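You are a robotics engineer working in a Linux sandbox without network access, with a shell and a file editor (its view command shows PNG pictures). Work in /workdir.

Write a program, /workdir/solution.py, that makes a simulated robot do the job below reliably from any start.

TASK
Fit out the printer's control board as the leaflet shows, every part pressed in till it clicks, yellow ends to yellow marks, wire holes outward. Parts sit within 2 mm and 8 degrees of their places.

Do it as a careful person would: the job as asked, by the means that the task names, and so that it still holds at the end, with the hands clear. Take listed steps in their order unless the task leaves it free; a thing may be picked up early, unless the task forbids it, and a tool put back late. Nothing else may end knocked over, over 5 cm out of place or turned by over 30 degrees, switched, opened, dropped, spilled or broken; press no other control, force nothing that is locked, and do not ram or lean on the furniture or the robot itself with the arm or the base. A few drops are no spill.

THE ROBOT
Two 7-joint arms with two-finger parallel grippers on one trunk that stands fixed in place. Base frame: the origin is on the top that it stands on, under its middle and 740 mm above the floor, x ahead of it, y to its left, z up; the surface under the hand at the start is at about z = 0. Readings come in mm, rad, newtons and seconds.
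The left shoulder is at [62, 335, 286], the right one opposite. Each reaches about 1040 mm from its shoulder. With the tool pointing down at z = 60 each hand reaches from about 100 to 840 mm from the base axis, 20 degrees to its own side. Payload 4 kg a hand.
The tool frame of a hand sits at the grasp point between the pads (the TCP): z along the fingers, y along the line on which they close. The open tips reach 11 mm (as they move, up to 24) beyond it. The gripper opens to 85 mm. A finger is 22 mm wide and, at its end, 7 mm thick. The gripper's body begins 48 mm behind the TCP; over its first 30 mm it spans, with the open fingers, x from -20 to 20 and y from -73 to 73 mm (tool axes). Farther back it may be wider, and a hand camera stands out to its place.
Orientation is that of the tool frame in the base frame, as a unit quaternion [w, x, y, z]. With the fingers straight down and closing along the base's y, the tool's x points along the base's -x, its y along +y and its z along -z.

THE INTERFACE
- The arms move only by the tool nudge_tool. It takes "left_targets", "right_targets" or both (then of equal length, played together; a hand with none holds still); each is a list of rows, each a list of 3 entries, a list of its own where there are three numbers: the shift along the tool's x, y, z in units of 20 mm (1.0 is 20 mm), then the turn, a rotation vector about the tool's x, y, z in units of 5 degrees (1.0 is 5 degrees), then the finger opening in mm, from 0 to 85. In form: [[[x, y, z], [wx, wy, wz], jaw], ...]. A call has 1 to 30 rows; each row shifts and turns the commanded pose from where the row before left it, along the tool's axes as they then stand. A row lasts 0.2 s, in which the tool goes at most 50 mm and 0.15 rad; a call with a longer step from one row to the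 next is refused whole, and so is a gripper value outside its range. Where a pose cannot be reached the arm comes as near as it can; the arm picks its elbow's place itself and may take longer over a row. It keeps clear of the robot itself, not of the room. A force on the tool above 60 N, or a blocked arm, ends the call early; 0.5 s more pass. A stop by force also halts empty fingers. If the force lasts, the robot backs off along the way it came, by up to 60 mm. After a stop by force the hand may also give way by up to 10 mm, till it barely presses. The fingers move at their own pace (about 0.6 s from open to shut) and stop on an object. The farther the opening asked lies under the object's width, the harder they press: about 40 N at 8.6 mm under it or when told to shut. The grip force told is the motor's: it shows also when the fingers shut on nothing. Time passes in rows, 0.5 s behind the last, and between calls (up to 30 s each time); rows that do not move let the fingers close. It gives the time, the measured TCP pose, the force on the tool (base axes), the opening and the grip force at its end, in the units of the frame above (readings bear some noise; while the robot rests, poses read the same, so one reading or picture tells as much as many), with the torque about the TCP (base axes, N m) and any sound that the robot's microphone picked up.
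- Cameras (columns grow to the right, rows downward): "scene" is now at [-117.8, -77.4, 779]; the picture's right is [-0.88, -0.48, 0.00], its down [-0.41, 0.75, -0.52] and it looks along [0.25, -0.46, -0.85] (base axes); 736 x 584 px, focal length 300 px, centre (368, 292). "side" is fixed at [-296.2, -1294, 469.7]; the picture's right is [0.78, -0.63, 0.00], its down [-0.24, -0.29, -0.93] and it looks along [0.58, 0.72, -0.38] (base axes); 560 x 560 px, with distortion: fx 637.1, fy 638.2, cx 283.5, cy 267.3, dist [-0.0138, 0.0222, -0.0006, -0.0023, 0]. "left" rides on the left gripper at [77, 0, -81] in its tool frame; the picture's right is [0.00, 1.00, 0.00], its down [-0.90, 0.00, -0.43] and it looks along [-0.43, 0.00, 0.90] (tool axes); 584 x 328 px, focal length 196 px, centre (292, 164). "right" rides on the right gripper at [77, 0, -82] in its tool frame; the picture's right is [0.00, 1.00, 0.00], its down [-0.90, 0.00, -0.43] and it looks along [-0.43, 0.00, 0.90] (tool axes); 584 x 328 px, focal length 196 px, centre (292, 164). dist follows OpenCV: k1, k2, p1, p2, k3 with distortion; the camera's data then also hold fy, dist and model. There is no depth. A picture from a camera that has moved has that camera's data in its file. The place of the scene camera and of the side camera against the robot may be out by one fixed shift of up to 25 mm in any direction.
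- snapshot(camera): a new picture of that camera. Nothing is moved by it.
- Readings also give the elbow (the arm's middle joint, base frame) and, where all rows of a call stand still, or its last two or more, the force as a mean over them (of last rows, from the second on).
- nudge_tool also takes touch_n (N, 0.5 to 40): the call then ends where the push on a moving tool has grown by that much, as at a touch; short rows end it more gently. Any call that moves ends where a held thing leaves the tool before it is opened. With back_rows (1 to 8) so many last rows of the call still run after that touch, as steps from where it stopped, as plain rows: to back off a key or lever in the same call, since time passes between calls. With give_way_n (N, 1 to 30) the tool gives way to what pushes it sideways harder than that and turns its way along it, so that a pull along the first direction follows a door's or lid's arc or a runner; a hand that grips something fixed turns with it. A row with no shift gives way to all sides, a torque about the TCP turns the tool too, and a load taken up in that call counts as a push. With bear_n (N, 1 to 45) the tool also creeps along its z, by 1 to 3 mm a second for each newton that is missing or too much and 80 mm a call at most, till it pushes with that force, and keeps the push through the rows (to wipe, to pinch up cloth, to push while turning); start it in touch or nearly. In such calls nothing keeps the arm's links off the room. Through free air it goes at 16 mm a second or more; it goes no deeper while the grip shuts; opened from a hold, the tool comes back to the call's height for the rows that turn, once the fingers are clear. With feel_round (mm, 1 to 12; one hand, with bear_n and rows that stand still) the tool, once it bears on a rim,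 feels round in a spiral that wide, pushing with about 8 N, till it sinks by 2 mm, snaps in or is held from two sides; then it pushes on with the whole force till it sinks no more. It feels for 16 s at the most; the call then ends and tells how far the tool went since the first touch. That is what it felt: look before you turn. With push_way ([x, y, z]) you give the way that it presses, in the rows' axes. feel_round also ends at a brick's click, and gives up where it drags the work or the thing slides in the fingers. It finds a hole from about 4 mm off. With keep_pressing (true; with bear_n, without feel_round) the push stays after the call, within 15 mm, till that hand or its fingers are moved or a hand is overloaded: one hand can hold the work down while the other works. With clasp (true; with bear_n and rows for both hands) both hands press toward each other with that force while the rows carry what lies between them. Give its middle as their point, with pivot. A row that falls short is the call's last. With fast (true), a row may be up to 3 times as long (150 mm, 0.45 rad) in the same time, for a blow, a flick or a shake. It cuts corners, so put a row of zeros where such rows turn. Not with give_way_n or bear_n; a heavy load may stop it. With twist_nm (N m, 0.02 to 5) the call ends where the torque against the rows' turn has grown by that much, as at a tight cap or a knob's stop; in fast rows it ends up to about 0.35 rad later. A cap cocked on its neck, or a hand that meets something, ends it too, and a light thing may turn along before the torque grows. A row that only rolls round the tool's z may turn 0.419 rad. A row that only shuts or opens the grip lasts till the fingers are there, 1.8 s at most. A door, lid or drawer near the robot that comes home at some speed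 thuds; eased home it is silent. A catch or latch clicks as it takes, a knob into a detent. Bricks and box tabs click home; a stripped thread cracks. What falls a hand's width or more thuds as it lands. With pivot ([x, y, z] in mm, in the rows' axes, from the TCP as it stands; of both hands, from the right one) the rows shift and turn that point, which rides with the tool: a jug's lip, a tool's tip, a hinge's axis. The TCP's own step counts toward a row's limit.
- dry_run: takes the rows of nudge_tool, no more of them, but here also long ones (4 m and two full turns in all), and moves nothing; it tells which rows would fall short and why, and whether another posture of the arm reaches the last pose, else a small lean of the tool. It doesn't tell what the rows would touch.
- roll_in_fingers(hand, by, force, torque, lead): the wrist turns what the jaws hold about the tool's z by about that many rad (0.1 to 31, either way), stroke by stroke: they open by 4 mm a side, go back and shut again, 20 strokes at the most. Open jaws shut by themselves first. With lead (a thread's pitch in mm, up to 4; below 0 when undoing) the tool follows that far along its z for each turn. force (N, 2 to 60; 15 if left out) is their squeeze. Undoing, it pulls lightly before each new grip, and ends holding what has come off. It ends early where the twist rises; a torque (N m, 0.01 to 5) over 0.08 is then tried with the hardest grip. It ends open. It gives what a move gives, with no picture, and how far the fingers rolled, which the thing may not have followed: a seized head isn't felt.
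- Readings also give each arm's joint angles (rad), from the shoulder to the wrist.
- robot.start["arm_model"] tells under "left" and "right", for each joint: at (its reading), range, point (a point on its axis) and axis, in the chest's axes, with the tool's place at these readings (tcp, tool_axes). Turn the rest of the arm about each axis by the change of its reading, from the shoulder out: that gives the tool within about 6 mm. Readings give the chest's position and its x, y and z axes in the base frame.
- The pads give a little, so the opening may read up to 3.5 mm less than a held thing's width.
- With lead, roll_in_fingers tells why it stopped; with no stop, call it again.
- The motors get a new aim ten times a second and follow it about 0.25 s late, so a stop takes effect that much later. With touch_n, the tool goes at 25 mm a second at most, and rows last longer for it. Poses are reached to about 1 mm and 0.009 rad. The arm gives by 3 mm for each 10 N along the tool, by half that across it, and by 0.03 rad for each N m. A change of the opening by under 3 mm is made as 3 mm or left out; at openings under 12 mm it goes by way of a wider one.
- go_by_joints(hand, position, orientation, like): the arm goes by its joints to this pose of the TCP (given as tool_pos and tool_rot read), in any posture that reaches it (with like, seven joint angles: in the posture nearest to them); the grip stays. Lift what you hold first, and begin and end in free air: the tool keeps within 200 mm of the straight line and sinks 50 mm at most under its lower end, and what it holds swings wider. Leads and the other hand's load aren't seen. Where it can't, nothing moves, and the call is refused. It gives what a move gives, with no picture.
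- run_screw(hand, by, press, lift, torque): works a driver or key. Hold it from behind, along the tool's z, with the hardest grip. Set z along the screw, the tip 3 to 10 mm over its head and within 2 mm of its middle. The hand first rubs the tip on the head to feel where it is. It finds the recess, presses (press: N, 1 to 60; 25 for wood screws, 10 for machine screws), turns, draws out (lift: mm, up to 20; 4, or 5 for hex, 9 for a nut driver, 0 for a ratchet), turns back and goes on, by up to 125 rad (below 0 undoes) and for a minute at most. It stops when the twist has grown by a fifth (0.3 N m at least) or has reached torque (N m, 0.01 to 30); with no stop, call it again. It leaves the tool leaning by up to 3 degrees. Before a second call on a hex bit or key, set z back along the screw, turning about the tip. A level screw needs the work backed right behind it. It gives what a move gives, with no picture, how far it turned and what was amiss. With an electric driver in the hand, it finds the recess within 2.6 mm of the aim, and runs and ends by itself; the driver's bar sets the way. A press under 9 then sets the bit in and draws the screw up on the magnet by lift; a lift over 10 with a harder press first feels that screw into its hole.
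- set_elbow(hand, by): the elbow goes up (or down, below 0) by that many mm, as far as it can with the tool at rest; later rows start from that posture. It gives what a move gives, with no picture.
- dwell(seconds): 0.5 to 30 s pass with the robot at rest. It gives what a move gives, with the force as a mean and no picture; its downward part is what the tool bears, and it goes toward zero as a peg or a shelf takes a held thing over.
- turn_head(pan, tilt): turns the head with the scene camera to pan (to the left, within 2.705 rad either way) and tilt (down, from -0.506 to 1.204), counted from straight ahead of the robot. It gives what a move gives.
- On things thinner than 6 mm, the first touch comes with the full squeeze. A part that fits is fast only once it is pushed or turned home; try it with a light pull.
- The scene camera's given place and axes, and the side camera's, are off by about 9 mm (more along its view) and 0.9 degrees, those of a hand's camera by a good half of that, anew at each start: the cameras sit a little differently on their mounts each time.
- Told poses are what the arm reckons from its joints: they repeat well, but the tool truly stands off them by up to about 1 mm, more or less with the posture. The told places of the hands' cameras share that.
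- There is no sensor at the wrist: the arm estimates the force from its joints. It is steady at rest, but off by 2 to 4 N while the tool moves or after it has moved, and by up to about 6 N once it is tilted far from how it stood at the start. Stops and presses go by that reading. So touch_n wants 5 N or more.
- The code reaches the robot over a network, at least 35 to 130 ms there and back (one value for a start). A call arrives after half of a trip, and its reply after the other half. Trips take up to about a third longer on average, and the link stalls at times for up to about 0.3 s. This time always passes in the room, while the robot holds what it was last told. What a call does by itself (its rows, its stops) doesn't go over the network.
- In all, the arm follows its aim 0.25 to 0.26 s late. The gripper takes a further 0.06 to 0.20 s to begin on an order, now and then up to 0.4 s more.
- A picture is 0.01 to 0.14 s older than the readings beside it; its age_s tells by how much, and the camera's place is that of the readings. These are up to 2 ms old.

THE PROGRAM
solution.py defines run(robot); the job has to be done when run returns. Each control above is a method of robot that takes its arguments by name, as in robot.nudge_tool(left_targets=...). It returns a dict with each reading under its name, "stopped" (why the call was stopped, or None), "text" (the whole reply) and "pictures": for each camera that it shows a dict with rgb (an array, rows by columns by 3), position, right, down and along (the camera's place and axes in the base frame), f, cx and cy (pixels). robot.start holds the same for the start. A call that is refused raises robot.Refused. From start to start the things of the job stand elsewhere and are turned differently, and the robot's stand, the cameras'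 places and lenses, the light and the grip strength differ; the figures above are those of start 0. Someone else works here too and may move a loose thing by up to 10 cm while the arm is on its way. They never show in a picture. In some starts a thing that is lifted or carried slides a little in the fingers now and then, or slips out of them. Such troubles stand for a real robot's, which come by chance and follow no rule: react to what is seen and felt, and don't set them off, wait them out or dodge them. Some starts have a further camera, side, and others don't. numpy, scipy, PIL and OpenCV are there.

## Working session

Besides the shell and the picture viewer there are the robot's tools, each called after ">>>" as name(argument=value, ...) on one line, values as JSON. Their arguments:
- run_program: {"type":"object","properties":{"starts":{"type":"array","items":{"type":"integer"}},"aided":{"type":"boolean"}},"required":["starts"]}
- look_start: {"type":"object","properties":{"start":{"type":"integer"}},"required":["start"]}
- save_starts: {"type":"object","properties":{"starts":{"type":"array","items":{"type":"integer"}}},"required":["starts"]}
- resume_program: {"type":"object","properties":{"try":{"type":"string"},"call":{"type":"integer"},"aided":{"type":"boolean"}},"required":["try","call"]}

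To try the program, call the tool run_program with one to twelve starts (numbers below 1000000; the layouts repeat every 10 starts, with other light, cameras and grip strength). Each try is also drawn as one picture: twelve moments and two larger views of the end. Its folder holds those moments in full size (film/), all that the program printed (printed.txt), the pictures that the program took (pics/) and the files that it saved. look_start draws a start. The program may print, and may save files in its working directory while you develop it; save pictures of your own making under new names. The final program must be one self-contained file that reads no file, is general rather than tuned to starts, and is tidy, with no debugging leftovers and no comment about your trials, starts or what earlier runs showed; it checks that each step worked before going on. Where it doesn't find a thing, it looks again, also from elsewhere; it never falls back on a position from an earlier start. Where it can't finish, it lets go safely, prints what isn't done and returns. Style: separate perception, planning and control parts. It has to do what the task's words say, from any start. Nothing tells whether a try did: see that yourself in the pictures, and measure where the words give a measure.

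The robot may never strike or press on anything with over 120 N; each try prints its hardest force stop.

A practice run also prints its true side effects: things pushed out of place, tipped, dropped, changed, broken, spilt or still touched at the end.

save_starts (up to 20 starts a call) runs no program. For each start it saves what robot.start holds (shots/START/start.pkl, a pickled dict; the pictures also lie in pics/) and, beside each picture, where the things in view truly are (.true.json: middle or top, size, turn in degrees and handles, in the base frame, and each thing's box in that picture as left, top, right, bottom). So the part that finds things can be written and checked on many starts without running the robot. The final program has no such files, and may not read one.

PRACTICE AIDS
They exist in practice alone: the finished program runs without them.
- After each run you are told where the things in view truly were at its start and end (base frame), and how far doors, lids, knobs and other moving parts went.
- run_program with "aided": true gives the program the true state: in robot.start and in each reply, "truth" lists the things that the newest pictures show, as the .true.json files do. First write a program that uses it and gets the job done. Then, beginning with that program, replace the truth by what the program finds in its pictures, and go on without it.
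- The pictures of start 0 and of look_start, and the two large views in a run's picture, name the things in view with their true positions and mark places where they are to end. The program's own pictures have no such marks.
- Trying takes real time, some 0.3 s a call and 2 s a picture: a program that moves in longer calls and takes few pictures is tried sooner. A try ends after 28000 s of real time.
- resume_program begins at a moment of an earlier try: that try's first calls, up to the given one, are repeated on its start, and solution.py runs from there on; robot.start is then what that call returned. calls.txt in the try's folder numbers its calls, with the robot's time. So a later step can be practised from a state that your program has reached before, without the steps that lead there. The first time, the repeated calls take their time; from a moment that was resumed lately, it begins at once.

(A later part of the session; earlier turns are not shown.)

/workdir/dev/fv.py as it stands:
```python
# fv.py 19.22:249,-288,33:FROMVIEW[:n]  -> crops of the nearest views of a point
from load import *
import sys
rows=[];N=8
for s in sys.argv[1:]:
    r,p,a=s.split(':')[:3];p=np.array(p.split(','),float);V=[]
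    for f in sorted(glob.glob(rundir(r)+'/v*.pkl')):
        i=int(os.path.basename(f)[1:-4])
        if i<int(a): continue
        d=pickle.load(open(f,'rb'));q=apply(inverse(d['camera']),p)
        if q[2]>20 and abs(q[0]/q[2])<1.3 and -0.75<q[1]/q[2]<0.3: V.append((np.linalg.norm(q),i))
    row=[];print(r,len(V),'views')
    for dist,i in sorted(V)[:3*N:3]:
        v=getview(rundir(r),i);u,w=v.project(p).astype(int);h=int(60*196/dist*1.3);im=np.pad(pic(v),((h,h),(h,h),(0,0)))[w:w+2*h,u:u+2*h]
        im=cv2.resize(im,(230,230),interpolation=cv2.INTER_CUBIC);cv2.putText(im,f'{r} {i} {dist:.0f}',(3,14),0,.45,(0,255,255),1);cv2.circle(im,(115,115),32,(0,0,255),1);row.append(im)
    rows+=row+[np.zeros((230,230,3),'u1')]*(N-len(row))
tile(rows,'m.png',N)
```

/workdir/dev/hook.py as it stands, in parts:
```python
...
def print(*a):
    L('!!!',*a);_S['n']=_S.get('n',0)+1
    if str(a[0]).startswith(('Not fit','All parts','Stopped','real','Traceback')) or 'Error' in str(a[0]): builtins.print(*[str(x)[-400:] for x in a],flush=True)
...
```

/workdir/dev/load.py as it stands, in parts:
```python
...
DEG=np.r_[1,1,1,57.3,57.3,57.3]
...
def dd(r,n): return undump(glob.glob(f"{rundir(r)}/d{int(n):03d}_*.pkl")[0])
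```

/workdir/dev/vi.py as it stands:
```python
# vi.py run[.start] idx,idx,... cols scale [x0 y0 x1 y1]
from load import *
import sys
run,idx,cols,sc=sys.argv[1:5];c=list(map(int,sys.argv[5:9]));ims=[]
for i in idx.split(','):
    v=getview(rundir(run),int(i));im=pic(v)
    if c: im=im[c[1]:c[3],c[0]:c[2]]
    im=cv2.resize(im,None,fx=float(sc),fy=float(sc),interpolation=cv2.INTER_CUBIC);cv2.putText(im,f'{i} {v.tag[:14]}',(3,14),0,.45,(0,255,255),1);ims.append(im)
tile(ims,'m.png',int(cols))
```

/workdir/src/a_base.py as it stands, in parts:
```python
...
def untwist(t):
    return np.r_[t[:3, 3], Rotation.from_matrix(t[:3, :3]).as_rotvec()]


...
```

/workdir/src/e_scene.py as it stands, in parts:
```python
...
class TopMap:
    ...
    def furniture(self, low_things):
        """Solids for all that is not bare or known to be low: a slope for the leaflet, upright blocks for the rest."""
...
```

View /workdir/pics/m.png

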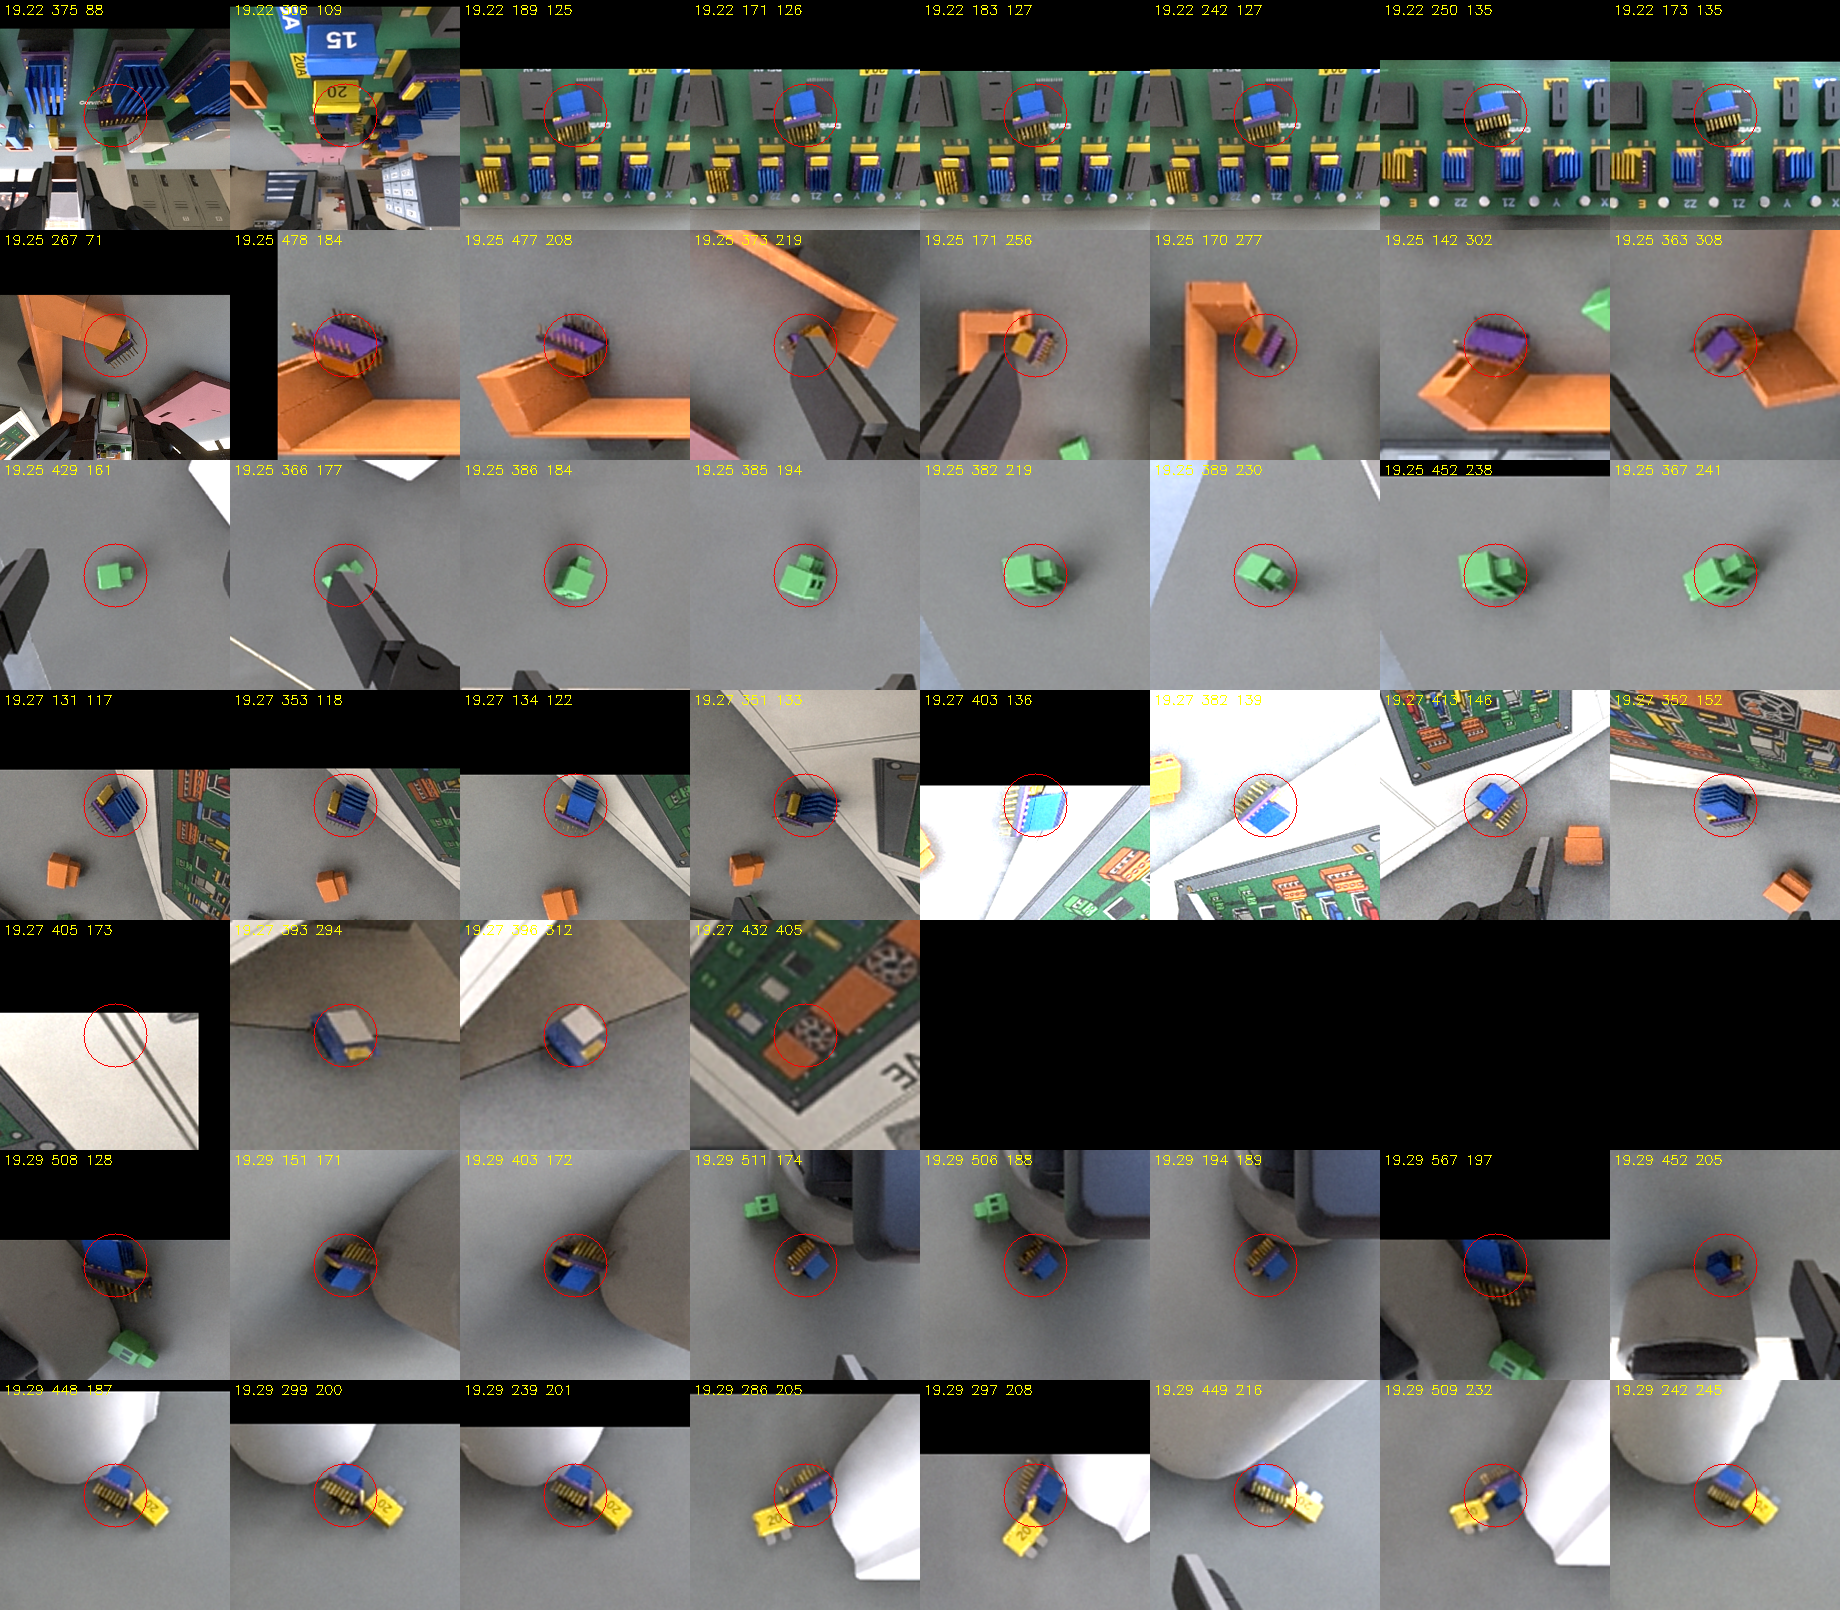

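```bash
cd /workdir; grep -n "MOVE\|LOST\|REC\|!!!" runs/019_start22/log.txt | awk -F: '$1>500 && $1<1340' | sed 's/  */ /g' | cut -c1-200; echo;  grep -n "MOVE\|LOST\|REC\|!!!" runs/019_start21/log.txt | awk -F: '$1>200 && $1<580' | sed 's/  */ /g'| cut -c1-200; echo; grep -n "MOVE\|LOST\|REC\|!!!" runs/019_start29/log.txt | awk -F: '$1>1590 && $1<1650' | sed 's/  */ /g'| cut -c1-200; W=170 dev/lg 19.29 1950 1975; cat dev/pv.py
```

```text
517:!!! Y: the left hand lost its part
533: REC d053_rec [90, 92] [ 430.6 -228.1 9. ] up [ 0.9 -0. -0.5] [('stepper ', 0.53, 18639), ('15 A fus', 0.32, 23580), ('15 A fus', 0.29, 23655)] 1.9s TRUE stepper driver d[ 0.4 0.1 -0. ] yaw39.0 ti
540: REC d054_rec [90, 92] [ 430.6 -228.1 9. ] up [ 0.9 -0. -0.5] [('stepper ', 0.53, 18639), ('15 A fus', 0.32, 23580), ('15 A fus', 0.29, 23655)] 2.3s TRUE stepper driver d[ 0.4 0.1 -0. ] yaw39.0 ti
547: REC d055_rec [90, 92] [ 430.6 -228.1 9. ] up [ 0.9 -0. -0.5] [('stepper ', 0.53, 18639), ('15 A fus', 0.32, 23580), ('15 A fus', 0.29, 23655)] 2.3s TRUE stepper driver d[ 0.4 0.1 -0. ] yaw39.0 ti
548: MOVE d056_plan Y stepper driver [ 430.6 -228.1 9. ] right h3 tilt 41>20 cost 13.5 [2.6 4. ] [ 332. -116.] 1.6s pad [-1.4 0. 20.9]
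585: REC d060_rec [100, 103, 104] [ 332.8 -115.3 11. ] up [ 0. -0. -1.] [('stepper ', 0.78, 1685), ('extruder', 0.76, 1805), ('extruder', 0.72, 2136)] 2.9s TRUE stepper driver d[0.2 0.3 0. ] yaw150.0 
586: MOVE d061_plan Y stepper driver [ 332.8 -115.3 11. ] right h2 tilt 36>44 cost 8.9 [3.3 2.2] [ 357.3 -120.8] 2.3s pad [ 4.6 0. 21.1]
611: MOVE d066_plan Y stepper driver [ 356. -116.4 7.3] right h0 tilt 64>36 cost 3.1 [2.4 4. ] SEAT 0.1s pad [-4.2 0. 26.5]
825: REC d070_rec [155, 156, 157] [ 159.9 -656.4 7.9] up [-0. 0. 1.] [('radio mo', 0.65, 6491), ('radio mo', 0.39, 12302), ('radio mo', 0.31, 13123)] 2.9s TRUE radio module d[0.1 0.4 0.1] yaw46.0 tilt
1008: REC d071_rec [202, 203, 204] [ 449.3 -562.4 6.9] up [ 1. -0. 0.] [('wide ter', 0.82, 2813), ('wide ter', 0.71, 4893), ('wide ter', 0.69, 5123)] 1.6s TRUE wide terminal block d[ 0.7 -0.6 0.1] yaw
1020: REC d072_rec [205, 206, 207] [ 98. -123.1 6.9] up [1. 0. 0.] [('wide ter', 0.87, 2796), ('wide ter', 0.71, 4888), ('wide ter', 0.77, 5380)] 2.3s TRUE wide terminal block d[-0. 1.1 0.1] yaw68.0 t
1035: REC d073_rec [208, 210] [ 159.9 -656.5 8. ] up [-0. 0. 1.] [('radio mo', 0.8, 2622), ('radio mo', 0.62, 5660), ('radio mo', 0.62, 5725)] 2.2s TRUE radio module d[0.1 0.5 0. ] yaw46.0 tilt0
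1048: REC d074_rec [208, 210, 211, 212] [ 159.9 -656.6 7.9] up [-0. 0. 1.] [('radio mo', 0.76, 7309), ('radio mo', 0.54, 14667), ('radio mo', 0.5, 15794)] 3.5s TRUE radio module d[0.1 0.6 0.1] yaw46.0
1065: REC d075_rec [213, 214, 215] [127.1 -42.3 2.5] up [-0. 1. 0.1] [('15 A fus', 0.76, 2644), ('15 A fus', 0.76, 3394), ('15 A fus', 0.36, 6448)] 2.3s TRUE blade fuse d[-0.1 0.3 0.5] yaw-173.0 tilt8
1066:!!! X: no stepper driver was found
1294: REC d076_rec [267, 268, 269] [ 159.5 -656.5 8. ] up [-0. 0. 1.] [('radio mo', 0.78, 3762), ('radio mo', 0.56, 8883), ('radio mo', 0.51, 9721)] 2.9s TRUE radio module d[0.5 0.5 0. ] yaw46.0 tilt0
1306: REC d077_rec [270, 271, 272] [126.6 -42.6 2.6] up [0. 1. 0.1] [('15 A fus', 0.8, 3277), ('15 A fus', 0.76, 4423), ('15 A fus', 0.42, 7853)] 2.5s TRUE blade fuse d[0.4 0.6 0.4] yaw-173.0 tilt87
1319: REC d078_rec [274, 273, 275] [ 96.2 -395. 2.3] up [-0. 1. 0.1] [('20 A fus', 0.74, 1595), ('20 A fus', 0.67, 1787), ('20 A fus', 0.39, 2658)] 1.4s TRUE blade fuse d[-0.2 -0. 0.7] yaw143.0 tilt87
1320: REC d079_rec [273, 275, 274] [ 147.7 -395. 2.3] up [0. 1. 0.1] [('10 A fus', 0.83, 2660), ('10 A fus', 0.74, 3017), ('10 A fus', 0.48, 4653)] 1.3s TRUE blade fuse d[ 0.3 -0. 0.7] yaw29.0 tilt87
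1332: REC d080_rec [276, 277, 278] [ 132.2 -190. 7.7] up [-0. 1. 0.] [('relay', 0.81, 1131), ('relay', 0.77, 1294), ('relay', 0.77, 1336)] 1.4s TRUE plug-in relay d[0.8 0. 0.3] yaw79.0 tilt90
1333:!!! X: no stepper driver was found

201: REC d017_rec [37, 38, 39] [ 342.3 -751. 2.4] up [-0. 1. 0.1] [('10 A fus', 0.79, 4139), ('10 A fus', 0.74, 4579), ('10 A fus', 0.44, 7412)] 1.3s TRUE blade fuse d[0.7 0. 0.6] yaw-54.0 tilt87
202: MOVE none d018_plan stepper driver [ 430.4 -814.2 10.9] 1.7s
203: MOVE rough none d019_shift stepper driver [ 430.4 -814.2 10.9] 0.9s
204: MOVE d020_plan HOT END narrow terminal block [ 365.3 -820.5 6. ] right h0 tilt 34>34 cost 7.7 [3.3 3.7] [ 68. -473.] 1.3s pad [ 5.4 0. 23.7]
229: MOVE none d025_plan stepper driver [ 430.4 -814.2 10.9] 1.7s
230: MOVE none d026_plan stepper driver [ 430.4 -814.2 10.9] 1.5s
231: MOVE rough none d027_shift stepper driver [ 430.4 -814.2 10.9] 1.0s
232: MOVE d028_plan 10A 10 A fuse [ 342.3 -751. 2.4] right h0 tilt 5>5 cost 11.2 [2.2 2.1] [ 46.3 -689.7] 1.4s pad [-4.2 -0. 23.6]
256: MOVE none d033_plan stepper driver [ 430.4 -814.2 10.9] 1.3s
257: MOVE none d034_plan stepper driver [ 430.4 -814.2 10.9] 1.6s
258: MOVE rough none d035_shift stepper driver [ 430.4 -814.2 10.9] 0.9s
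259:!!! X: no grasp was found for the stepper driver
267: REC d036_rec [48, 49, 50] [ 19. -625. 10.8] up [ 0. -0. -1.] [('stepper ', 0.83, 2444), ('stepper ', 0.77, 3056), ('extruder', 0.72, 3108)] 2.8s TRUE stepper driver d[-0. 1. 0.2] yaw-20.0 tilt180
268: REC d037_rec [48, 49] [ 46. -569.7 8. ] up [ 0. -0. 1.] [('radio mo', 0.63, 1848), ('radio mo', 0.4, 2392), ('radio mo', 0.43, 2841)] 1.6s TRUE radio module d[-0. 0.7 -0. ] yaw148.0 tilt0
269: MOVE d038_plan X stepper driver [ 19. -625. 10.8] right h2 tilt 28>52 cost 8.7 [4. 2.2] [ 72.8 -762.7] 1.5s pad [-5. 0. 20.7]
293: MOVE d043_plan X stepper driver [ 69.1 -764.7 7.3] right h0 tilt 64>36 cost 3.1 [3. 4.] SEAT 0.1s pad [-4.6 -0. 26.5]
356: REC d047_rec [60, 62, 61] [ 55. -90.6 7.1] up [ 0. 1. -0.2] [('stepper ', 0.82, 783), ('stepper ', 0.68, 1298), ('stepper ', 0.73, 1394)] 2.2s TRUE stepper driver d[-0. -0.4 -0.1] yaw119.0 tilt10
357: MOVE d048_plan Y stepper driver [ 55. -90.6 7.1] left h0 tilt 8>8 cost 11.3 [2.3 2.7] [ 40.5 -215.5] 1.5s pad [-9.4 -0. 22.5]
388: MOVE d053_plan Y stepper driver [ 43.8 -212.1 7.3] left h0 tilt 68>32 cost 4.9 [2.3 2.3] SEAT 0.7s pad [-4.6 0. 26.1]
454: REC d057_rec [72, 73, 74] [ 256.1 -382.3 2.3] up [0. 1. 0.1] [('15 A fus', 0.78, 2316), ('15 A fus', 0.66, 2776), ('15 A fus', 0.39, 4657)] 1.9s TRUE blade fuse d[-0.1 -0.7 0.7] yaw179.0 tilt87
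463: REC d058_rec [75, 76, 77] [ 430.4 -814.1 10.9] up [ 0. -0. -1.] [('stepper ', 0.83, 665), ('extruder', 0.72, 886), ('stepper ', 0.72, 933)] 2.4s TRUE stepper driver d[0.6 1.1 0.1] yaw-129.0 tilt1
464: MOVE none d059_plan stepper driver [ 430.4 -814.1 10.9] 2.0s
465: MOVE none d060_plan stepper driver [ 430.4 -814.1 10.9] 1.8s
466: MOVE rough none d061_shift stepper driver [ 430.4 -814.1 10.9] 1.0s
467:!!! Z1: no grasp was found for the stepper driver
482: REC d062_rec [78, 79, 80] [ 218.5 -182.7 7.4] up [ 0. 1. -0.2] [('stepper ', 0.72, 5394), ('stepper ', 0.62, 6198), ('stepper ', 0.69, 7527)] 3.1s TRUE stepper driver d[-0.5 -0.3 -0.4] yaw-101.0 
483: MOVE d063_plan Z1 stepper driver [ 218.5 -182.7 7.4] left h0 tilt 64>36 cost 7.1 [1.9 1.9] SEAT 1.1s pad [-3.4 0. 26.9]
554: REC d067_rec [86, 89, 90] [ 430.5 -814.3 10.9] up [ 0. -0. -1.] [('stepper ', 0.85, 569), ('extruder', 0.72, 812), ('stepper ', 0.72, 1003)] 2.3s TRUE stepper driver d[0.5 1.3 0.1] yaw-129.0 tilt
555: MOVE none d068_plan stepper driver [ 430.5 -814.3 10.9] 1.4s
556: MOVE none d069_plan stepper driver [ 430.5 -814.3 10.9] 1.5s
557: MOVE rough none d070_shift stepper driver [ 430.5 -814.3 10.9] 0.8s
558:!!! Z2: no grasp was found for the stepper driver
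566: REC d071_rec [91, 93] [ 430.4 -814.5 11. ] up [ 0. -0. -1.] [('stepper ', 0.84, 490), ('extruder', 0.68, 716), ('stepper ', 0.66, 915)] 2.0s TRUE stepper driver d[0.6 1.5 0. ] yaw-129.0 tilt180
573: REC d072_rec [91, 93, 94, 95] [ 430.2 -814.3 10.9] up [ 0. -0. -1.] [('stepper ', 0.84, 945), ('extruder', 0.7, 1335), ('stepper ', 0.72, 1588)] 3.6s TRUE stepper driver d[0.8 1.3 0.1] yaw-129.0 
574: MOVE none d073_plan stepper driver [ 430.2 -814.3 10.9] 1.6s
575: MOVE none d074_plan stepper driver [ 430.2 -814.3 10.9] 1.5s
576: MOVE rough none d075_shift stepper driver [ 430.2 -814.3 10.9] 0.9s
577:!!! Z2: no grasp was found for the stepper driver

1599:!!! X: no stepper driver was found
1615: MOVE none d113_plan 20 A fuse [ 43.9 -253.3 2.4] 0.9s
1616: MOVE none d114_plan 20 A fuse [ 43.9 -253.3 2.4] 0.7s
1617: MOVE rough none d115_shift 20 A fuse [ 43.9 -253.3 2.4] 0.1s
1618:!!! 20A: no grasp was found for the 20 A fuse
1640: REC d116_rec [291, 292, 293] [ 44.5 -253.6 2.4] up [-0. -1. 0.1] [('20 A fus', 0.58, 2588), ('20 A fus', 0.66, 2860), ('extruder', 0.45, 3631)] 1.4s TRUE blade fuse d[-0.5 1.6 0.6] yaw-162.0 til
1641: MOVE none d117_plan 20 A fuse [ 44.5 -253.6 2.4] 0.7s
1642: MOVE none d118_plan 20 A fuse [ 44.5 -253.6 2.4] 0.6s
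1643: MOVE rough none d119_shift 20 A fuse [ 44.5 -253.6 2.4] 0.1s
1644:!!! 20A: no grasp was found for the 20 A fuse
 MOVE d157_plan RADIO radio module [242.6 -350.3 16.] left h3 tilt 4>4 cost 7.5 [2.3 4.] [116. -188.] 1.6s pad [1. 0. 23.7]
 #1640 3529 go r [369.7 -463.3 231.2] F [-2.4 1. 0.9] g 85.2 _g<swing
 #1641 3533 go r [170.3 -739.8 380.2] F [-0.2 0.9 0.7] g 85.2 _g<swing
 #1643 3536 go l [497.7 652. 440.6] F [1.8 0.5 -1.8] g 36.8 _g<swing
 #1644 3539 go l [699.6 299.6 511.3] F [1.7 0. -0.6] g 36.8 _g<swing
 #1645 3542 go l [631.1 -85.6 392.2] F [1.6 -0.6 -1.] g 36.8 _g<swing
 #1646 3544 go l [335.3 -365.3 258.9] F [3.7 -0.6 -1.2] g 36.8 _g<swing
 #1647 3545 go l [238.6 -350.1 115.2] F [2.2 -0.8 -0.4] g 36.8 _g<swing
 #1648 3546 nu1 l [237.8 -351.7 79.9] F [1.6 -1.4 0.5] g 36.8 _reach
 #1649 3548 nu1 l [236.2 -348.8 71.9] F [2.2 -1.8 0.2] g 36.8 _reach
 #1650 3548 nu1 l [238.5 -350. 74.7] F [1.5 -1.2 -0.3] g 36.8 _reach
 view 332 _confirm<_take
 CONF d158_conf 332 [0.8 -0.1 -0.] 0.5deg expl 0.73 TRUE radio module d[-0.4 0.4 -0.] yaw89.0 tilt0
 #1652 3551 nu7 l [240.5 -350. 39.1] F [2.2 -0.5 0.] g 36.8 t11 feel_along<_get_round
 view 333 _confirm<_take
 CONF d159_conf 333 [0.2 0.1 -0.] 0.2deg expl 0.80 TRUE radio module d[-0.6 0.3 -0.] yaw89.0 tilt0
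 #1654 3552 nu2 l [240.6 -350.2 39.6] F [2.2 -0.2 -0.2] g 36.8 t10 _take
 #1655 3554 nu3 l [241.6 -350.7 40.2] F [1.4 0.3 1.1] g 24.4 grip<_take
 WAYUP [0. 16. 1.5] 0.0s
 #1656 3555 nu2 l [240.9 -335.3 42.1] F [0.9 -2.6 1.9] g 16.0 _lift<_take
!!! RADIO: the left hand lost its part
 #1658 3558 go l [342.9 -349.9 264.7] F [2.7 0.4 -1.4] g 16.0 _g<swing
 #1659 3562 go l [639.8 -55.4 397.3] F [2. 0.3 -1.4] g 16.0 _g<swing
 #1660 3564 go l [691.7 332.5 516.4] F [3.2 -2. -1.6] g 16.0 _g<swing
# pv.py run.start:dump ... : plan scenes from above
from load import *
import sys
def scene(bench,part,motions,R=170,S=2.0,extra=()):
    c=part.centre;xs=np.arange(R,-R,-1/S);G=np.dstack(np.meshgrid(xs+c[0],xs+c[1],indexing='ij'))
    def ins(sol,z): return sol.clearance(np.dstack([G,np.full(G.shape[:2],z),np.zeros(G.shape[:2])]),5)<0
    M=np.full((*G.shape[:2],3),70,np.uint8)
    for z,col in((230,(120,90,40)),(120,(160,120,50)),(10,(220,170,80))): M[ins(bench.furniture,z)]=col
    cl=bench.clutter(part)
    for z,col in((3,(90,140,90)),(12,(90,180,90)),(24.5,(90,220,90)),(33,(160,255,160))): M[ins(cl,z)]=col
    def px(p): return np.int32(np.c_[(R-(p[:,1]-c[1]))*S,(R-(p[:,0]-c[0]))*S])
    for b in np.vstack([HEAD_POST[:7]]+[m.chain.column[:1] for m in motions.values()]): cv2.circle(M,tuple(px(b[None])[0].tolist()),int(b[3]*S),(255,255,255),1)
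    for k in Solids.of(part.kind.shape,part.pose).corners(): cv2.polylines(M,[cv2.convexHull(px(k))],True,(0,0,255),1)
    for t in extra:
        for b in placed(hand_balls(20),t): cv2.circle(M,tuple(px(b[None])[0].tolist()),int(b[3]*S),(0,255,255),1)
    return M
if __name__=='__main__':
    ims=[]
    for a in sys.argv[1:]:
        r,n=a.split(':');bench,motions,hc,part,seat,m=dd(r,n)
        P=MovePlanner(bench,motions,hc,part,seat);print(a,part.kind.name,part.centre,'up',part.pose[2,:3])
        for op in (6,2.5):
            F=both_ways(grasps(part.kind,[P._here(op)]));print('  op',op,'pick grasps',len(F),[(h,int(np.isfinite(P._rate(h,F,part.pose,op)).sum()),len(P._options(F,[(part.pose,op)],[h]))) for h in HANDS] if F else '')
        t=time.time();m=P.next_move();print('  move',m and (m.hand,m.cost,m.seat and 'SEAT',m.end[:3,3]),time.time()-t)
        M=scene(bench,part,motions,S=1.5,extra=[m.start@m.grasp.tool] if m else ());cv2.putText(M,a,(5,15),0,.5,(255,255,255),1);ims.append(M)
    tile(ims,'m.png',3)
```

```bash
cd /workdir/dev; python3 pv.py 19.21:25 19.29:113 19.29:157; cp ../pics/m.png ../pics/m2.png; sed -i 's/\[:3\*N:3\]/[:2*N:2]/' fv.py; python3 fv.py 19.21:431,-813,11:0; python3 - <<'EOF'
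import cv2,numpy as np
a=cv2.imread('/workdir/pics/m.png');b=cv2.imread('/workdir/pics/m2.png');M=np.zeros((a.shape[0]+b.shape[0],max(a.shape[1],b.shape[1]),3),'u1');M[:a.shape[0],:a.shape[1]]=a;M[a.shape[0]:,:b.shape[1]]=b;cv2.imwrite('/workdir/pics/m.png',M)
EOF
python3 -c "
from load import *
b,mo,hc,p,s,m=dd('19.21',25);print(mo['right'].chain.limits.T, mo['right'].chain.shoulder,mo['right'].chain.upper,mo['right'].chain.fore,mo['right'].chain.wrist)
for at,h in b.furniture.items: print(at[:3,3]-h,at[:3,3]+h)"
```

```text
19.21:25 stepper driver [ 430.43 -814.24   10.92] up [ 0. -0. -1.]
  op 6 pick grasps 140 [('left', 0, 0), ('right', 0, 0)]
  op 2.5 pick grasps 140 [('left', 0, 0), ('right', 0, 0)]
  move None 2.7432069778442383
19.29:113 20 A fuse [  43.9  -253.27    2.44] up [-0.   -1.    0.06]
  op 6 pick grasps 70 [('left', 0, 0), ('right', 0, 0)]
  op 2.5 pick grasps 70 [('left', 0, 0), ('right', 0, 0)]
  move None 0.8849899768829346
19.29:157 radio module [ 242.59 -350.27   16.03] up [0. 0. 1.]
  op 6 pick grasps 262 [('left', 68, 5), ('right', 69, 5)]
  op 2.5 pick grasps 262 [('left', 67, 5), ('right', 69, 5)]
  move ('left', np.float64(7.5037061394040565), None, array([ 116., -188.,    6.])) 1.5158851146697998
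19.21 66 views
[[-3.05 -2.2  -3.05  0.03 -3.05 -2.04 -3.05]
 [ 3.05  2.2   3.05  2.53  3.05  2.04  3.05]] [  60.1 -330.1  285.7] 420.81178222651795 314.3693318984274 309.50016017525445
[ 472.78 -745.38  -61.44] [ 632.78 -301.38  258.56]
[ 553.15 -773.06    0.  ] [ 723.15 -289.06  280.  ]
[  378. -1104.     0.] [ 900. -844.  190.]
[  488. -1104.     0.] [ 900. -844.  280.]
[ 390. -848.    0.] [ 900. -832.  190.]
[ 500. -848.    0.] [ 900. -832.  280.]
[ 426. -836.    0.] [ 900. -828.  190.]
[ 536. -836.    0.] [ 900. -828.  280.]
[ 574. -832.    0.] [ 900. -740.  190.]
[ 684. -832.    0.] [ 900. -740.  280.]
[ 574. -280.    0.] [ 900. -200.  190.]
[ 684. -280.    0.] [ 900. -200.  280.]
[ 558. -204.    0.] [ 900. -196.  190.]
[ 668. -204.    0.] [ 900. -196.  280.]
[ 410. -200.    0.] [ 900. -172.  190.]
[ 520. -200.    0.] [ 900. -172.  280.]
[ 402. -176.    0.] [900.  36. 190.]
[ 512. -176.    0.] [900.  36. 280.]
[414.  32.   0.] [900.  60. 190.]
[524.  32.   0.] [900.  60. 280.]
[434.  56.   0.] [900.  76. 190.]
[544.  56.   0.] [900.  76. 280.]
[454.  72.   0.] [900.  88. 190.]
[564.  72.   0.] [900.  88. 280.]
[574.  84.   0.] [900. 176. 190.]
[684.  84.   0.] [900. 176. 280.]
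[374. 172.   0.] [900. 180. 190.]
[484. 172.   0.] [900. 180. 280.]
[350. 176.   0.] [900. 260. 190.]
[460. 176.   0.] [900. 260. 280.]
[362. 256.   0.] [900. 376. 190.]
[472. 256.   0.] [900. 376. 280.]
[286. 372.   0.] [ 900. 1100.  190.]
[396. 372.   0.] [ 900. 1100.  280.]
```

View /workdir/pics/m.png

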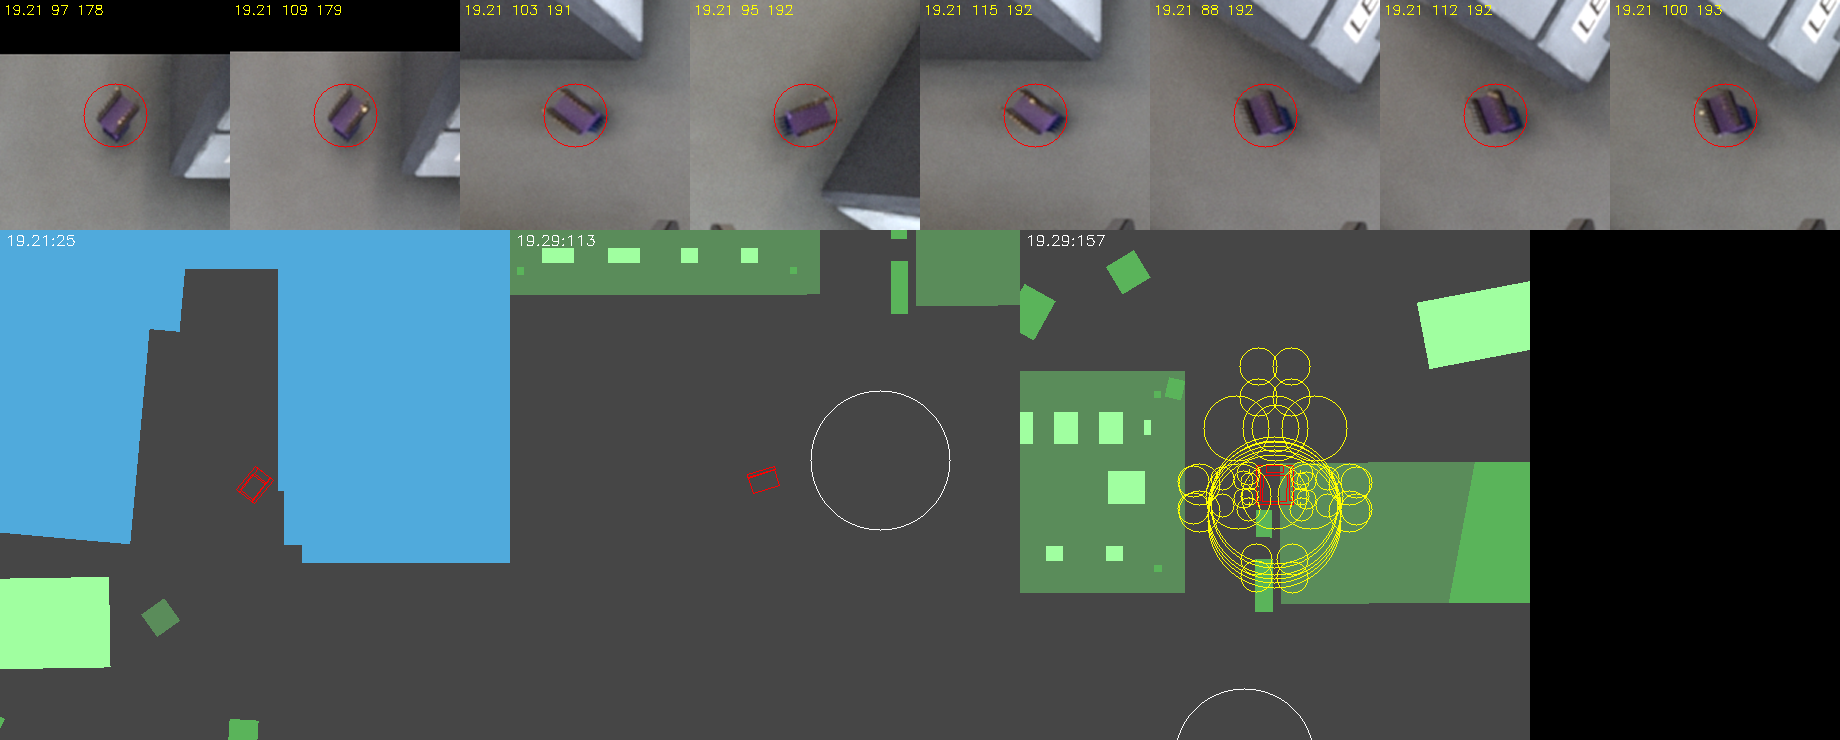

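```bash
cd /workdir; grep -h -A0 "SURVEY\|CAL" runs/019_start*/log.txt | cut -c1-200; sed -n '/^def find_holders/,/^def /p' src/e_scene.py; cd dev; python3 - <<'EOF'
from load import *
b,mo,hc,p,s,m=dd('19.29',157)
for h in b.holders: print(untwist(h)*DEG)
for q in b.parts:
    if not q.seat: print(q.name,q.centre,q.size,q.checked)
EOF
python3 vi.py 19.29 332,333,1,2,3,4 3 1
```

```text
  CAL d001_cal [-0.8  2.1  3.7  0.  -0.3  0.2] board [ 245.1 -479.9   25.6    0.     0.1    0.2] 0.45 9.6s
  CAL d002_cal [-0.8  2.2  3.8  0.1 -0.3  0.2] board [ 245.1 -479.9   25.6    0.     0.1    0.2] 0.45 7.9s
 SURVEY d003_sur [array([ 220.4, -720.3]), array([ 220. , -239.9])]
--
  CAL d012_cal [ 0.6  6.9 -6.2  0.5 -0.2  0.1] board [ 245.  -480.2   25.6    0.     0.     0.3] 0.45 9.3s
  CAL d013_cal [ 0.5  6.8 -6.2  0.4 -0.2  0.2] board [ 245.1 -480.2   25.6    0.     0.     0.2] 0.45 5.7s
--
  CAL d001_cal [ 0.   1.7 -1.7 -0.2 -0.2 -0.3] board [ 195.5 -530.    25.6    0.     0.1   -0.3] 0.8 10.5s
  CAL d002_cal [ 0.   1.7 -1.7 -0.2 -0.2 -0.3] board [ 195.5 -530.    25.6    0.     0.1   -0.3] 0.8 8.5s
 SURVEY d003_sur [array([ 170.7, -769.2]), array([ 171.6, -287.7])]
--
  CAL d006_cal [1.3 0.3 5.5 0.4 0.  0.7] board [ 195.2 -529.9   25.6    0.     0.    -0.1] 0.45 9.2s
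  CAL d007_cal [1.3 0.2 5.5 0.3 0.  0.8] board [ 195.2 -529.9   25.6    0.    -0.    -0.1] 0.45 6.0s
--
  CAL d001_cal [-1.3 -4.3 12.9  0.  -0.7  0.6] board [ 244.8 -280.5   25.6   -0.1   -0.    -0.3] 0.8 9.4s
  CAL d002_cal [-2.  -4.3 13.  -0.  -0.4  0.3] board [ 245.1 -280.2   25.6    0.     0.1    0.1] 0.8 7.4s
 SURVEY d003_sur [array([ 219.8, -520.8]), array([220.1, -40.6])]
--
  CAL d016_cal [-0.9 -1.7  5.6 -0.1  0.4  0.3] board [ 245.8 -280.6   25.6   -0.     0.1    0.2] 0.45 12.5s
  CAL d017_cal [-0.9 -1.7  5.7 -0.1  0.4  0.3] board [ 245.8 -280.7   25.6   -0.     0.1    0.1] 0.45 9.2s
--
  CAL d001_cal [ 5.8 -0.7  5.   0.1  0.1  0.3] board [ 244.9 -180.1   25.6    0.1    0.1    0. ] 0.45 8.9s
  CAL d002_cal [ 5.6 -0.7  5.1  0.1  0.2  0.2] board [ 245.  -180.1   25.6    0.     0.1    0.2] 0.45 7.1s
 SURVEY d003_sur [array([ 220.1, -420.3]), array([220.2,  59.6])]
--
  CAL d023_cal [ -2.9   4.9 -12.4   0.4   0.8   0.1] board [ 244.7 -180.2   25.7    0.     0.1    0. ] 0.45 13.2s
  CAL d024_cal [ -3.    4.9 -12.3   0.4   0.8   0.2] board [ 244.7 -180.2   25.7    0.     0.    -0. ] 0.45 7.8s
--
  CAL d001_cal [ 1.7 -3.1 -5.9 -0.1 -0.1 -0.2] board [ 245.2 -180.    25.6    0.     0.     0.2] 0.6 8.6s
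  CAL d002_cal [ 1.8 -3.1 -5.9 -0.1 -0.1 -0.2] board [ 245.3 -180.1   25.6    0.1    0.1    0.2] 0.6 7.6s
 SURVEY d003_sur [array([ 220.2, -421.1]), array([220.,  60.])]
--
  CAL d092_cal [-1.8  2.4 -0.7 -0.2 -0.2  0.1] board [ 244.7 -180.8   25.6   -0.1   -0.1    0. ] 0.8 17.3s
  CAL d093_cal [-1.8  2.4 -0.7 -0.2 -0.2  0.1] board [ 244.7 -180.8   25.6   -0.1   -0.1    0. ] 0.8 14.0s
--
  CAL d001_cal [-2.   2.7  3.2 -0.  -0.5 -0. ] board [ 195.4 -529.9   25.6    0.     0.1   -0.2] 0.6 11.8s
  CAL d002_cal [-2.   2.8  3.2  0.  -0.5 -0. ] board [ 195.4 -529.9   25.6    0.     0.    -0.2] 0.6 8.2s
 SURVEY d003_sur [array([ 170.8, -768.9]), array([ 169.9, -288.4])]
--
  CAL d006_cal [ 4.4 -3.6  1.5  0.2  0.3  0.3] board [ 195.4 -530.    25.6    0.     0.    -0.1] 1.0 8.9s
  CAL d007_cal [ 4.1 -3.5  1.4  0.2  0.4  0.3] board [ 195.4 -530.    25.6    0.     0.    -0.1] 1.0 6.9s
--
  CAL d001_cal [-6.  -0.8  8.  -0.1 -0.3 -0.1] board [ 195.1 -529.9   25.6    0.     0.     0.2] 0.6 12.9s
  CAL d002_cal [-6.5 -0.7  8.5 -0.  -0.3  0.1] board [ 195.1 -529.8   25.6   -0.     0.1    0.1] 0.6 9.0s
 SURVEY d003_sur [array([ 170.6, -770.5]), array([ 170.5, -251.9])]
--
  CAL d023_cal [ 5.1  0.  -7.9 -0.4  0.   0.2] board [ 195.3 -530.3   25.6   -0.     0.    -0. ] 0.6 11.4s
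  CAL d024_cal [ 5.1 -0.1 -7.9 -0.4  0.   0.2] board [ 195.3 -530.4   25.6    0.     0.    -0. ] 0.6 8.2s
--
  CAL d001_cal [-1.5 -5.   2.1 -0.1  0.5 -0.2] board [ 244.2 -181.1   25.7   -0.     0.1   -0.1] 0.6 9.8s
  CAL d002_cal [-1.5 -5.   2.1 -0.1  0.5 -0.1] board [ 244.2 -181.1   25.7   -0.     0.1   -0.1] 0.6 8.5s
 SURVEY d003_sur [array([ 219. , -418.9]), array([218.6,  61.1])]
--
  CAL d008_cal [-7.   1.2  3.5 -0.1 -0.2 -0.2] board [ 244.7 -180.2   25.6   -0.     0.1   -0.1] 0.45 10.0s
  CAL d009_cal [-7.   1.3  3.6 -0.  -0.2 -0.2] board [ 244.8 -180.2   25.6   -0.     0.1   -0.1] 0.45 7.7s
--
  CAL d001_cal [-1.2 -1.4 -7.  -0.  -0.   0.4] board [ 245.  -179.6   25.6    0.1    0.1    0.3] 0.8 9.2s
  CAL d002_cal [-1.2 -1.4 -7.   0.  -0.   0.4] board [ 245.  -179.6   25.6    0.1    0.1    0.3] 0.8 7.6s
 SURVEY d003_sur [array([ 220.1, -420.3]), array([219.5,  60.6])]
--
  CAL d033_cal [ 3.3 -0.5 -0.8  0.2  0.3 -0.1] board [ 245.  -179.6   25.6    0.     0.1    0. ] 0.45 12.6s
  CAL d034_cal [ 3.3 -0.5 -0.7  0.2  0.3 -0. ] board [ 245.  -179.6   25.6    0.     0.1   -0. ] 0.45 9.9s
--
  CAL d001_cal [  1.4  -9.  -12.6   0.4  -0.1  -0.2] board [ 245.1 -180.8   25.7   -0.     0.1    0.1] 0.6 10.2s
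  CAL d002_cal [  1.3  -9.1 -12.6   0.4  -0.1  -0.2] board [ 245.1 -180.8   25.7   -0.     0.1    0.1] 0.6 7.7s
--
 SURVEY d003_sur [array([ 211.1, -442.5]), array([219.6,  60.3])]
--
  CAL d044_cal [-1.9  3.2  4.9 -0.3 -0.6  0.2] board [ 245.4 -180.2   25.7   -0.     0.1   -0. ] 0.8 12.9s
  CAL d045_cal [-1.8  3.2  4.9 -0.3 -0.6  0.2] board [ 245.4 -180.2   25.7   -0.     0.1   -0. ] 0.8 8.5s
def find_holders(views):
    """Poses of the pink parts holders."""
    pink = opened(votes(views, is_pink, HOLDER.high[0, 2]) > 0.55, 3)
    count, labels, stats, _ = cv2.connectedComponentsWithStats(grown(pink, 1).astype(np.uint8))
    holders = []
    for label in range(1, count):
        if stats[label, cv2.CC_STAT_AREA] * STEP ** 2 > 8000:
            (x, y), (w, h), angle = cv2.minAreaRect(GRID[(labels == label) & pink][:, :2].astype(np.float32))
            at = shift(x, y, 0) @ turn(EZ, angle + 90 * (w > h))
            near = [view for view in views if view.shows(apply(at, HOLDER.outline)).sum() >= 3]
            holders.append(fit_pose(HOLDER, at, near, [3, 1.5, 0.7], held_near(at, (8, 8, 0.3), (0.1, 0.1, 5)))[0])
    return holders


class TopMap:
    """Which cells of the bench top have been seen bare, and where furniture stands on the rest."""

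    def __init__(self):
        self.bare, self.green, self.orange = np.zeros((3, *GRID.shape[:2]), bool)

    def add(self, view, bare):
        self.bare |= from_above(view, bare) > 0.9
        self.green |= from_above(view, is_board_green(view.rgb)) > 0.5
        self.orange |= from_above(view, is_orange(view.rgb)) > 0.5

    def spots(self, middle):
        """Points near the middle with bare top all round them."""
        near = (GRID[..., 0] > 40) & (GRID[..., 0] < 460) & (np.abs(GRID[..., 1] - middle) < 420)
        return GRID[::6, ::6][(~grown(~self.bare, 6) & near)[::6, ::6]][:, :2]

    def unexplained(self, middle, known):
        """Points of the work area that have not been seen bare and where nothing is known to be."""
        cells = ~self.bare & (GRID[..., 0] > OPEN_ZONE[0] - 20) & (GRID[..., 0] < 500) & (np.abs(GRID[..., 1] - middle) < WORK_SPAN)
        cells[cells] = known.clearance(np.c_[GRID[cells], np.zeros(cells.sum())] + (0, 0, 6, 0)) > 5
        return GRID[opened(cells, 3)]

    def furniture(self, low_things):
        """Solids for all that is not bare or known to be low: a slope for the leaflet, upright blocks for the rest."""
        unknown = ~self.bare & (GRID[..., 0] > OPEN_ZONE[1] - 40)
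        unknown[unknown] = low_things.clearance(np.c_[GRID[unknown], np.zeros(unknown.sum())] + (0, 0, 4, 0)) > 6
        upright, solids = np.ones(len(YS), bool), Solids()
        leaflet = self._leaflet(self._front(unknown))
        if leaflet:
            at, half = leaflet
            upright = np.abs(YS - at[1, 3]) > half + 8
            solids += Solids.block((0, -half, 0), (160, half, 320), at @ turn(EY, 30))
            solids += Solids.block((150, -half - 20, 0), (320, half + 20, FURNITURE_TOP), at)
        front, start = ndimage.grey_opening(self._front(unknown & ~grown(opened(self.orange, 2), 3)), 21), 0
        for row in range(1, len(YS) + 1):
            if row == len(YS) or upright[row] != upright[start] or np.ptp(front[start:row + 1]) > 2 * STEP:
                if upright[start]:
                    solids += stepped_block(front[start:row].min() - 6, YS[start] - STEP, YS[row - 1] + STEP)
                start = row
        return solids

    @staticmethod
    def _front(unknown):
        """For each row of cells, how far ahead the first wide thing begins."""
        return XS[opened(unknown | (XS >= XS[-15]), 15).argmax(1)]

    def _leaflet(self, front):
        """The pose and half the length of the straight foot line under the leaflet's green pictures, or None."""
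        behind = GRID[..., 0] - front[:, None]
        pictures = ndimage.uniform_filter1d((self.green & (behind > 0) & (behind < 160)).any(1) * 1.0, 101)
        if pictures.max() < 0.35:
            return None
        middle = np.median(YS[pictures > 0.9 * pictures.max()])
        near, best = np.abs(YS - middle) < 170, (0, None)
        for slope, x in itertools.product(np.arange(-0.3, 0.3, 0.01), np.arange(front[near].min(), front[near].min() + 60, 2)):
            off = front - x - slope * (YS - middle)
            best = max(best, ((np.abs(off[near]) < 4).sum() - (off[near] < -8).sum(), (slope, x, off)), key=lambda b: b[0])
        if best[0] < 0.3 * near.sum():
            return None
        slope, x, off = best[1]
        labels, _ = ndimage.label(ndimage.binary_closing(np.abs(off) < 10, np.ones(9, bool)))
        first, last = YS[(labels == np.bincount(labels[near], labels[near] > 0).argmax()) & (np.abs(YS - middle) < 310)][[0, -1]]
        y = (first + last) / 2
        return shift(x + slope * (y - middle), y, 0) @ turn(EZ, -np.degrees(np.arctan(slope))), (last - first) / 2 + 12


def stepped_block(front, y0, y1):
[ 211.1  -442.5    -0.15   -0.08   -0.43 -179.67]
[ 219.63   60.27   -0.34    0.01    0.31 -179.92]
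radio module [ 242.59 -350.27   16.03] [26.23 31.71] True
unread part [ 354.45 -512.31    9.  ] [ 41.06 125.42] False
wide terminal block [ 384.74 -252.08    7.19] [24.73 28.4 ] True
unread part [  44.03 -253.45    9.  ] [19.   19.63] False
unread part [ 358.11 -186.08    9.  ] [19.76 25.95] False
narrow terminal block [305.56  76.03   6.05] [17.21 27.16] True
wide terminal block [334.26 141.48   6.74] [23.8  30.16] True
unread part [ 175.97 -342.61    9.  ] [ 7.56 31.1 ] False
unread part [ 381.71 -589.2     9.  ] [38.74 88.92] False
unread part [ 307.07 -283.31    9.  ] [7.25 9.16] False
unread part [ 433.63 -277.31    9.  ] [10.84 19.41] False
unread part [ 175.97 -342.61    9.  ] [ 7.56 31.1 ] False
unread part [ 446.16 -138.49    9.  ] [ 6.75 33.67] False
unread part [ 435.64 -345.98    9.  ] [20.85 37.83] False
unread part [ 436.57 -251.28    9.  ] [10.04 28.8 ] False
unread part [ 217.05 -342.49    9.  ] [ 6.7  14.08] False
```

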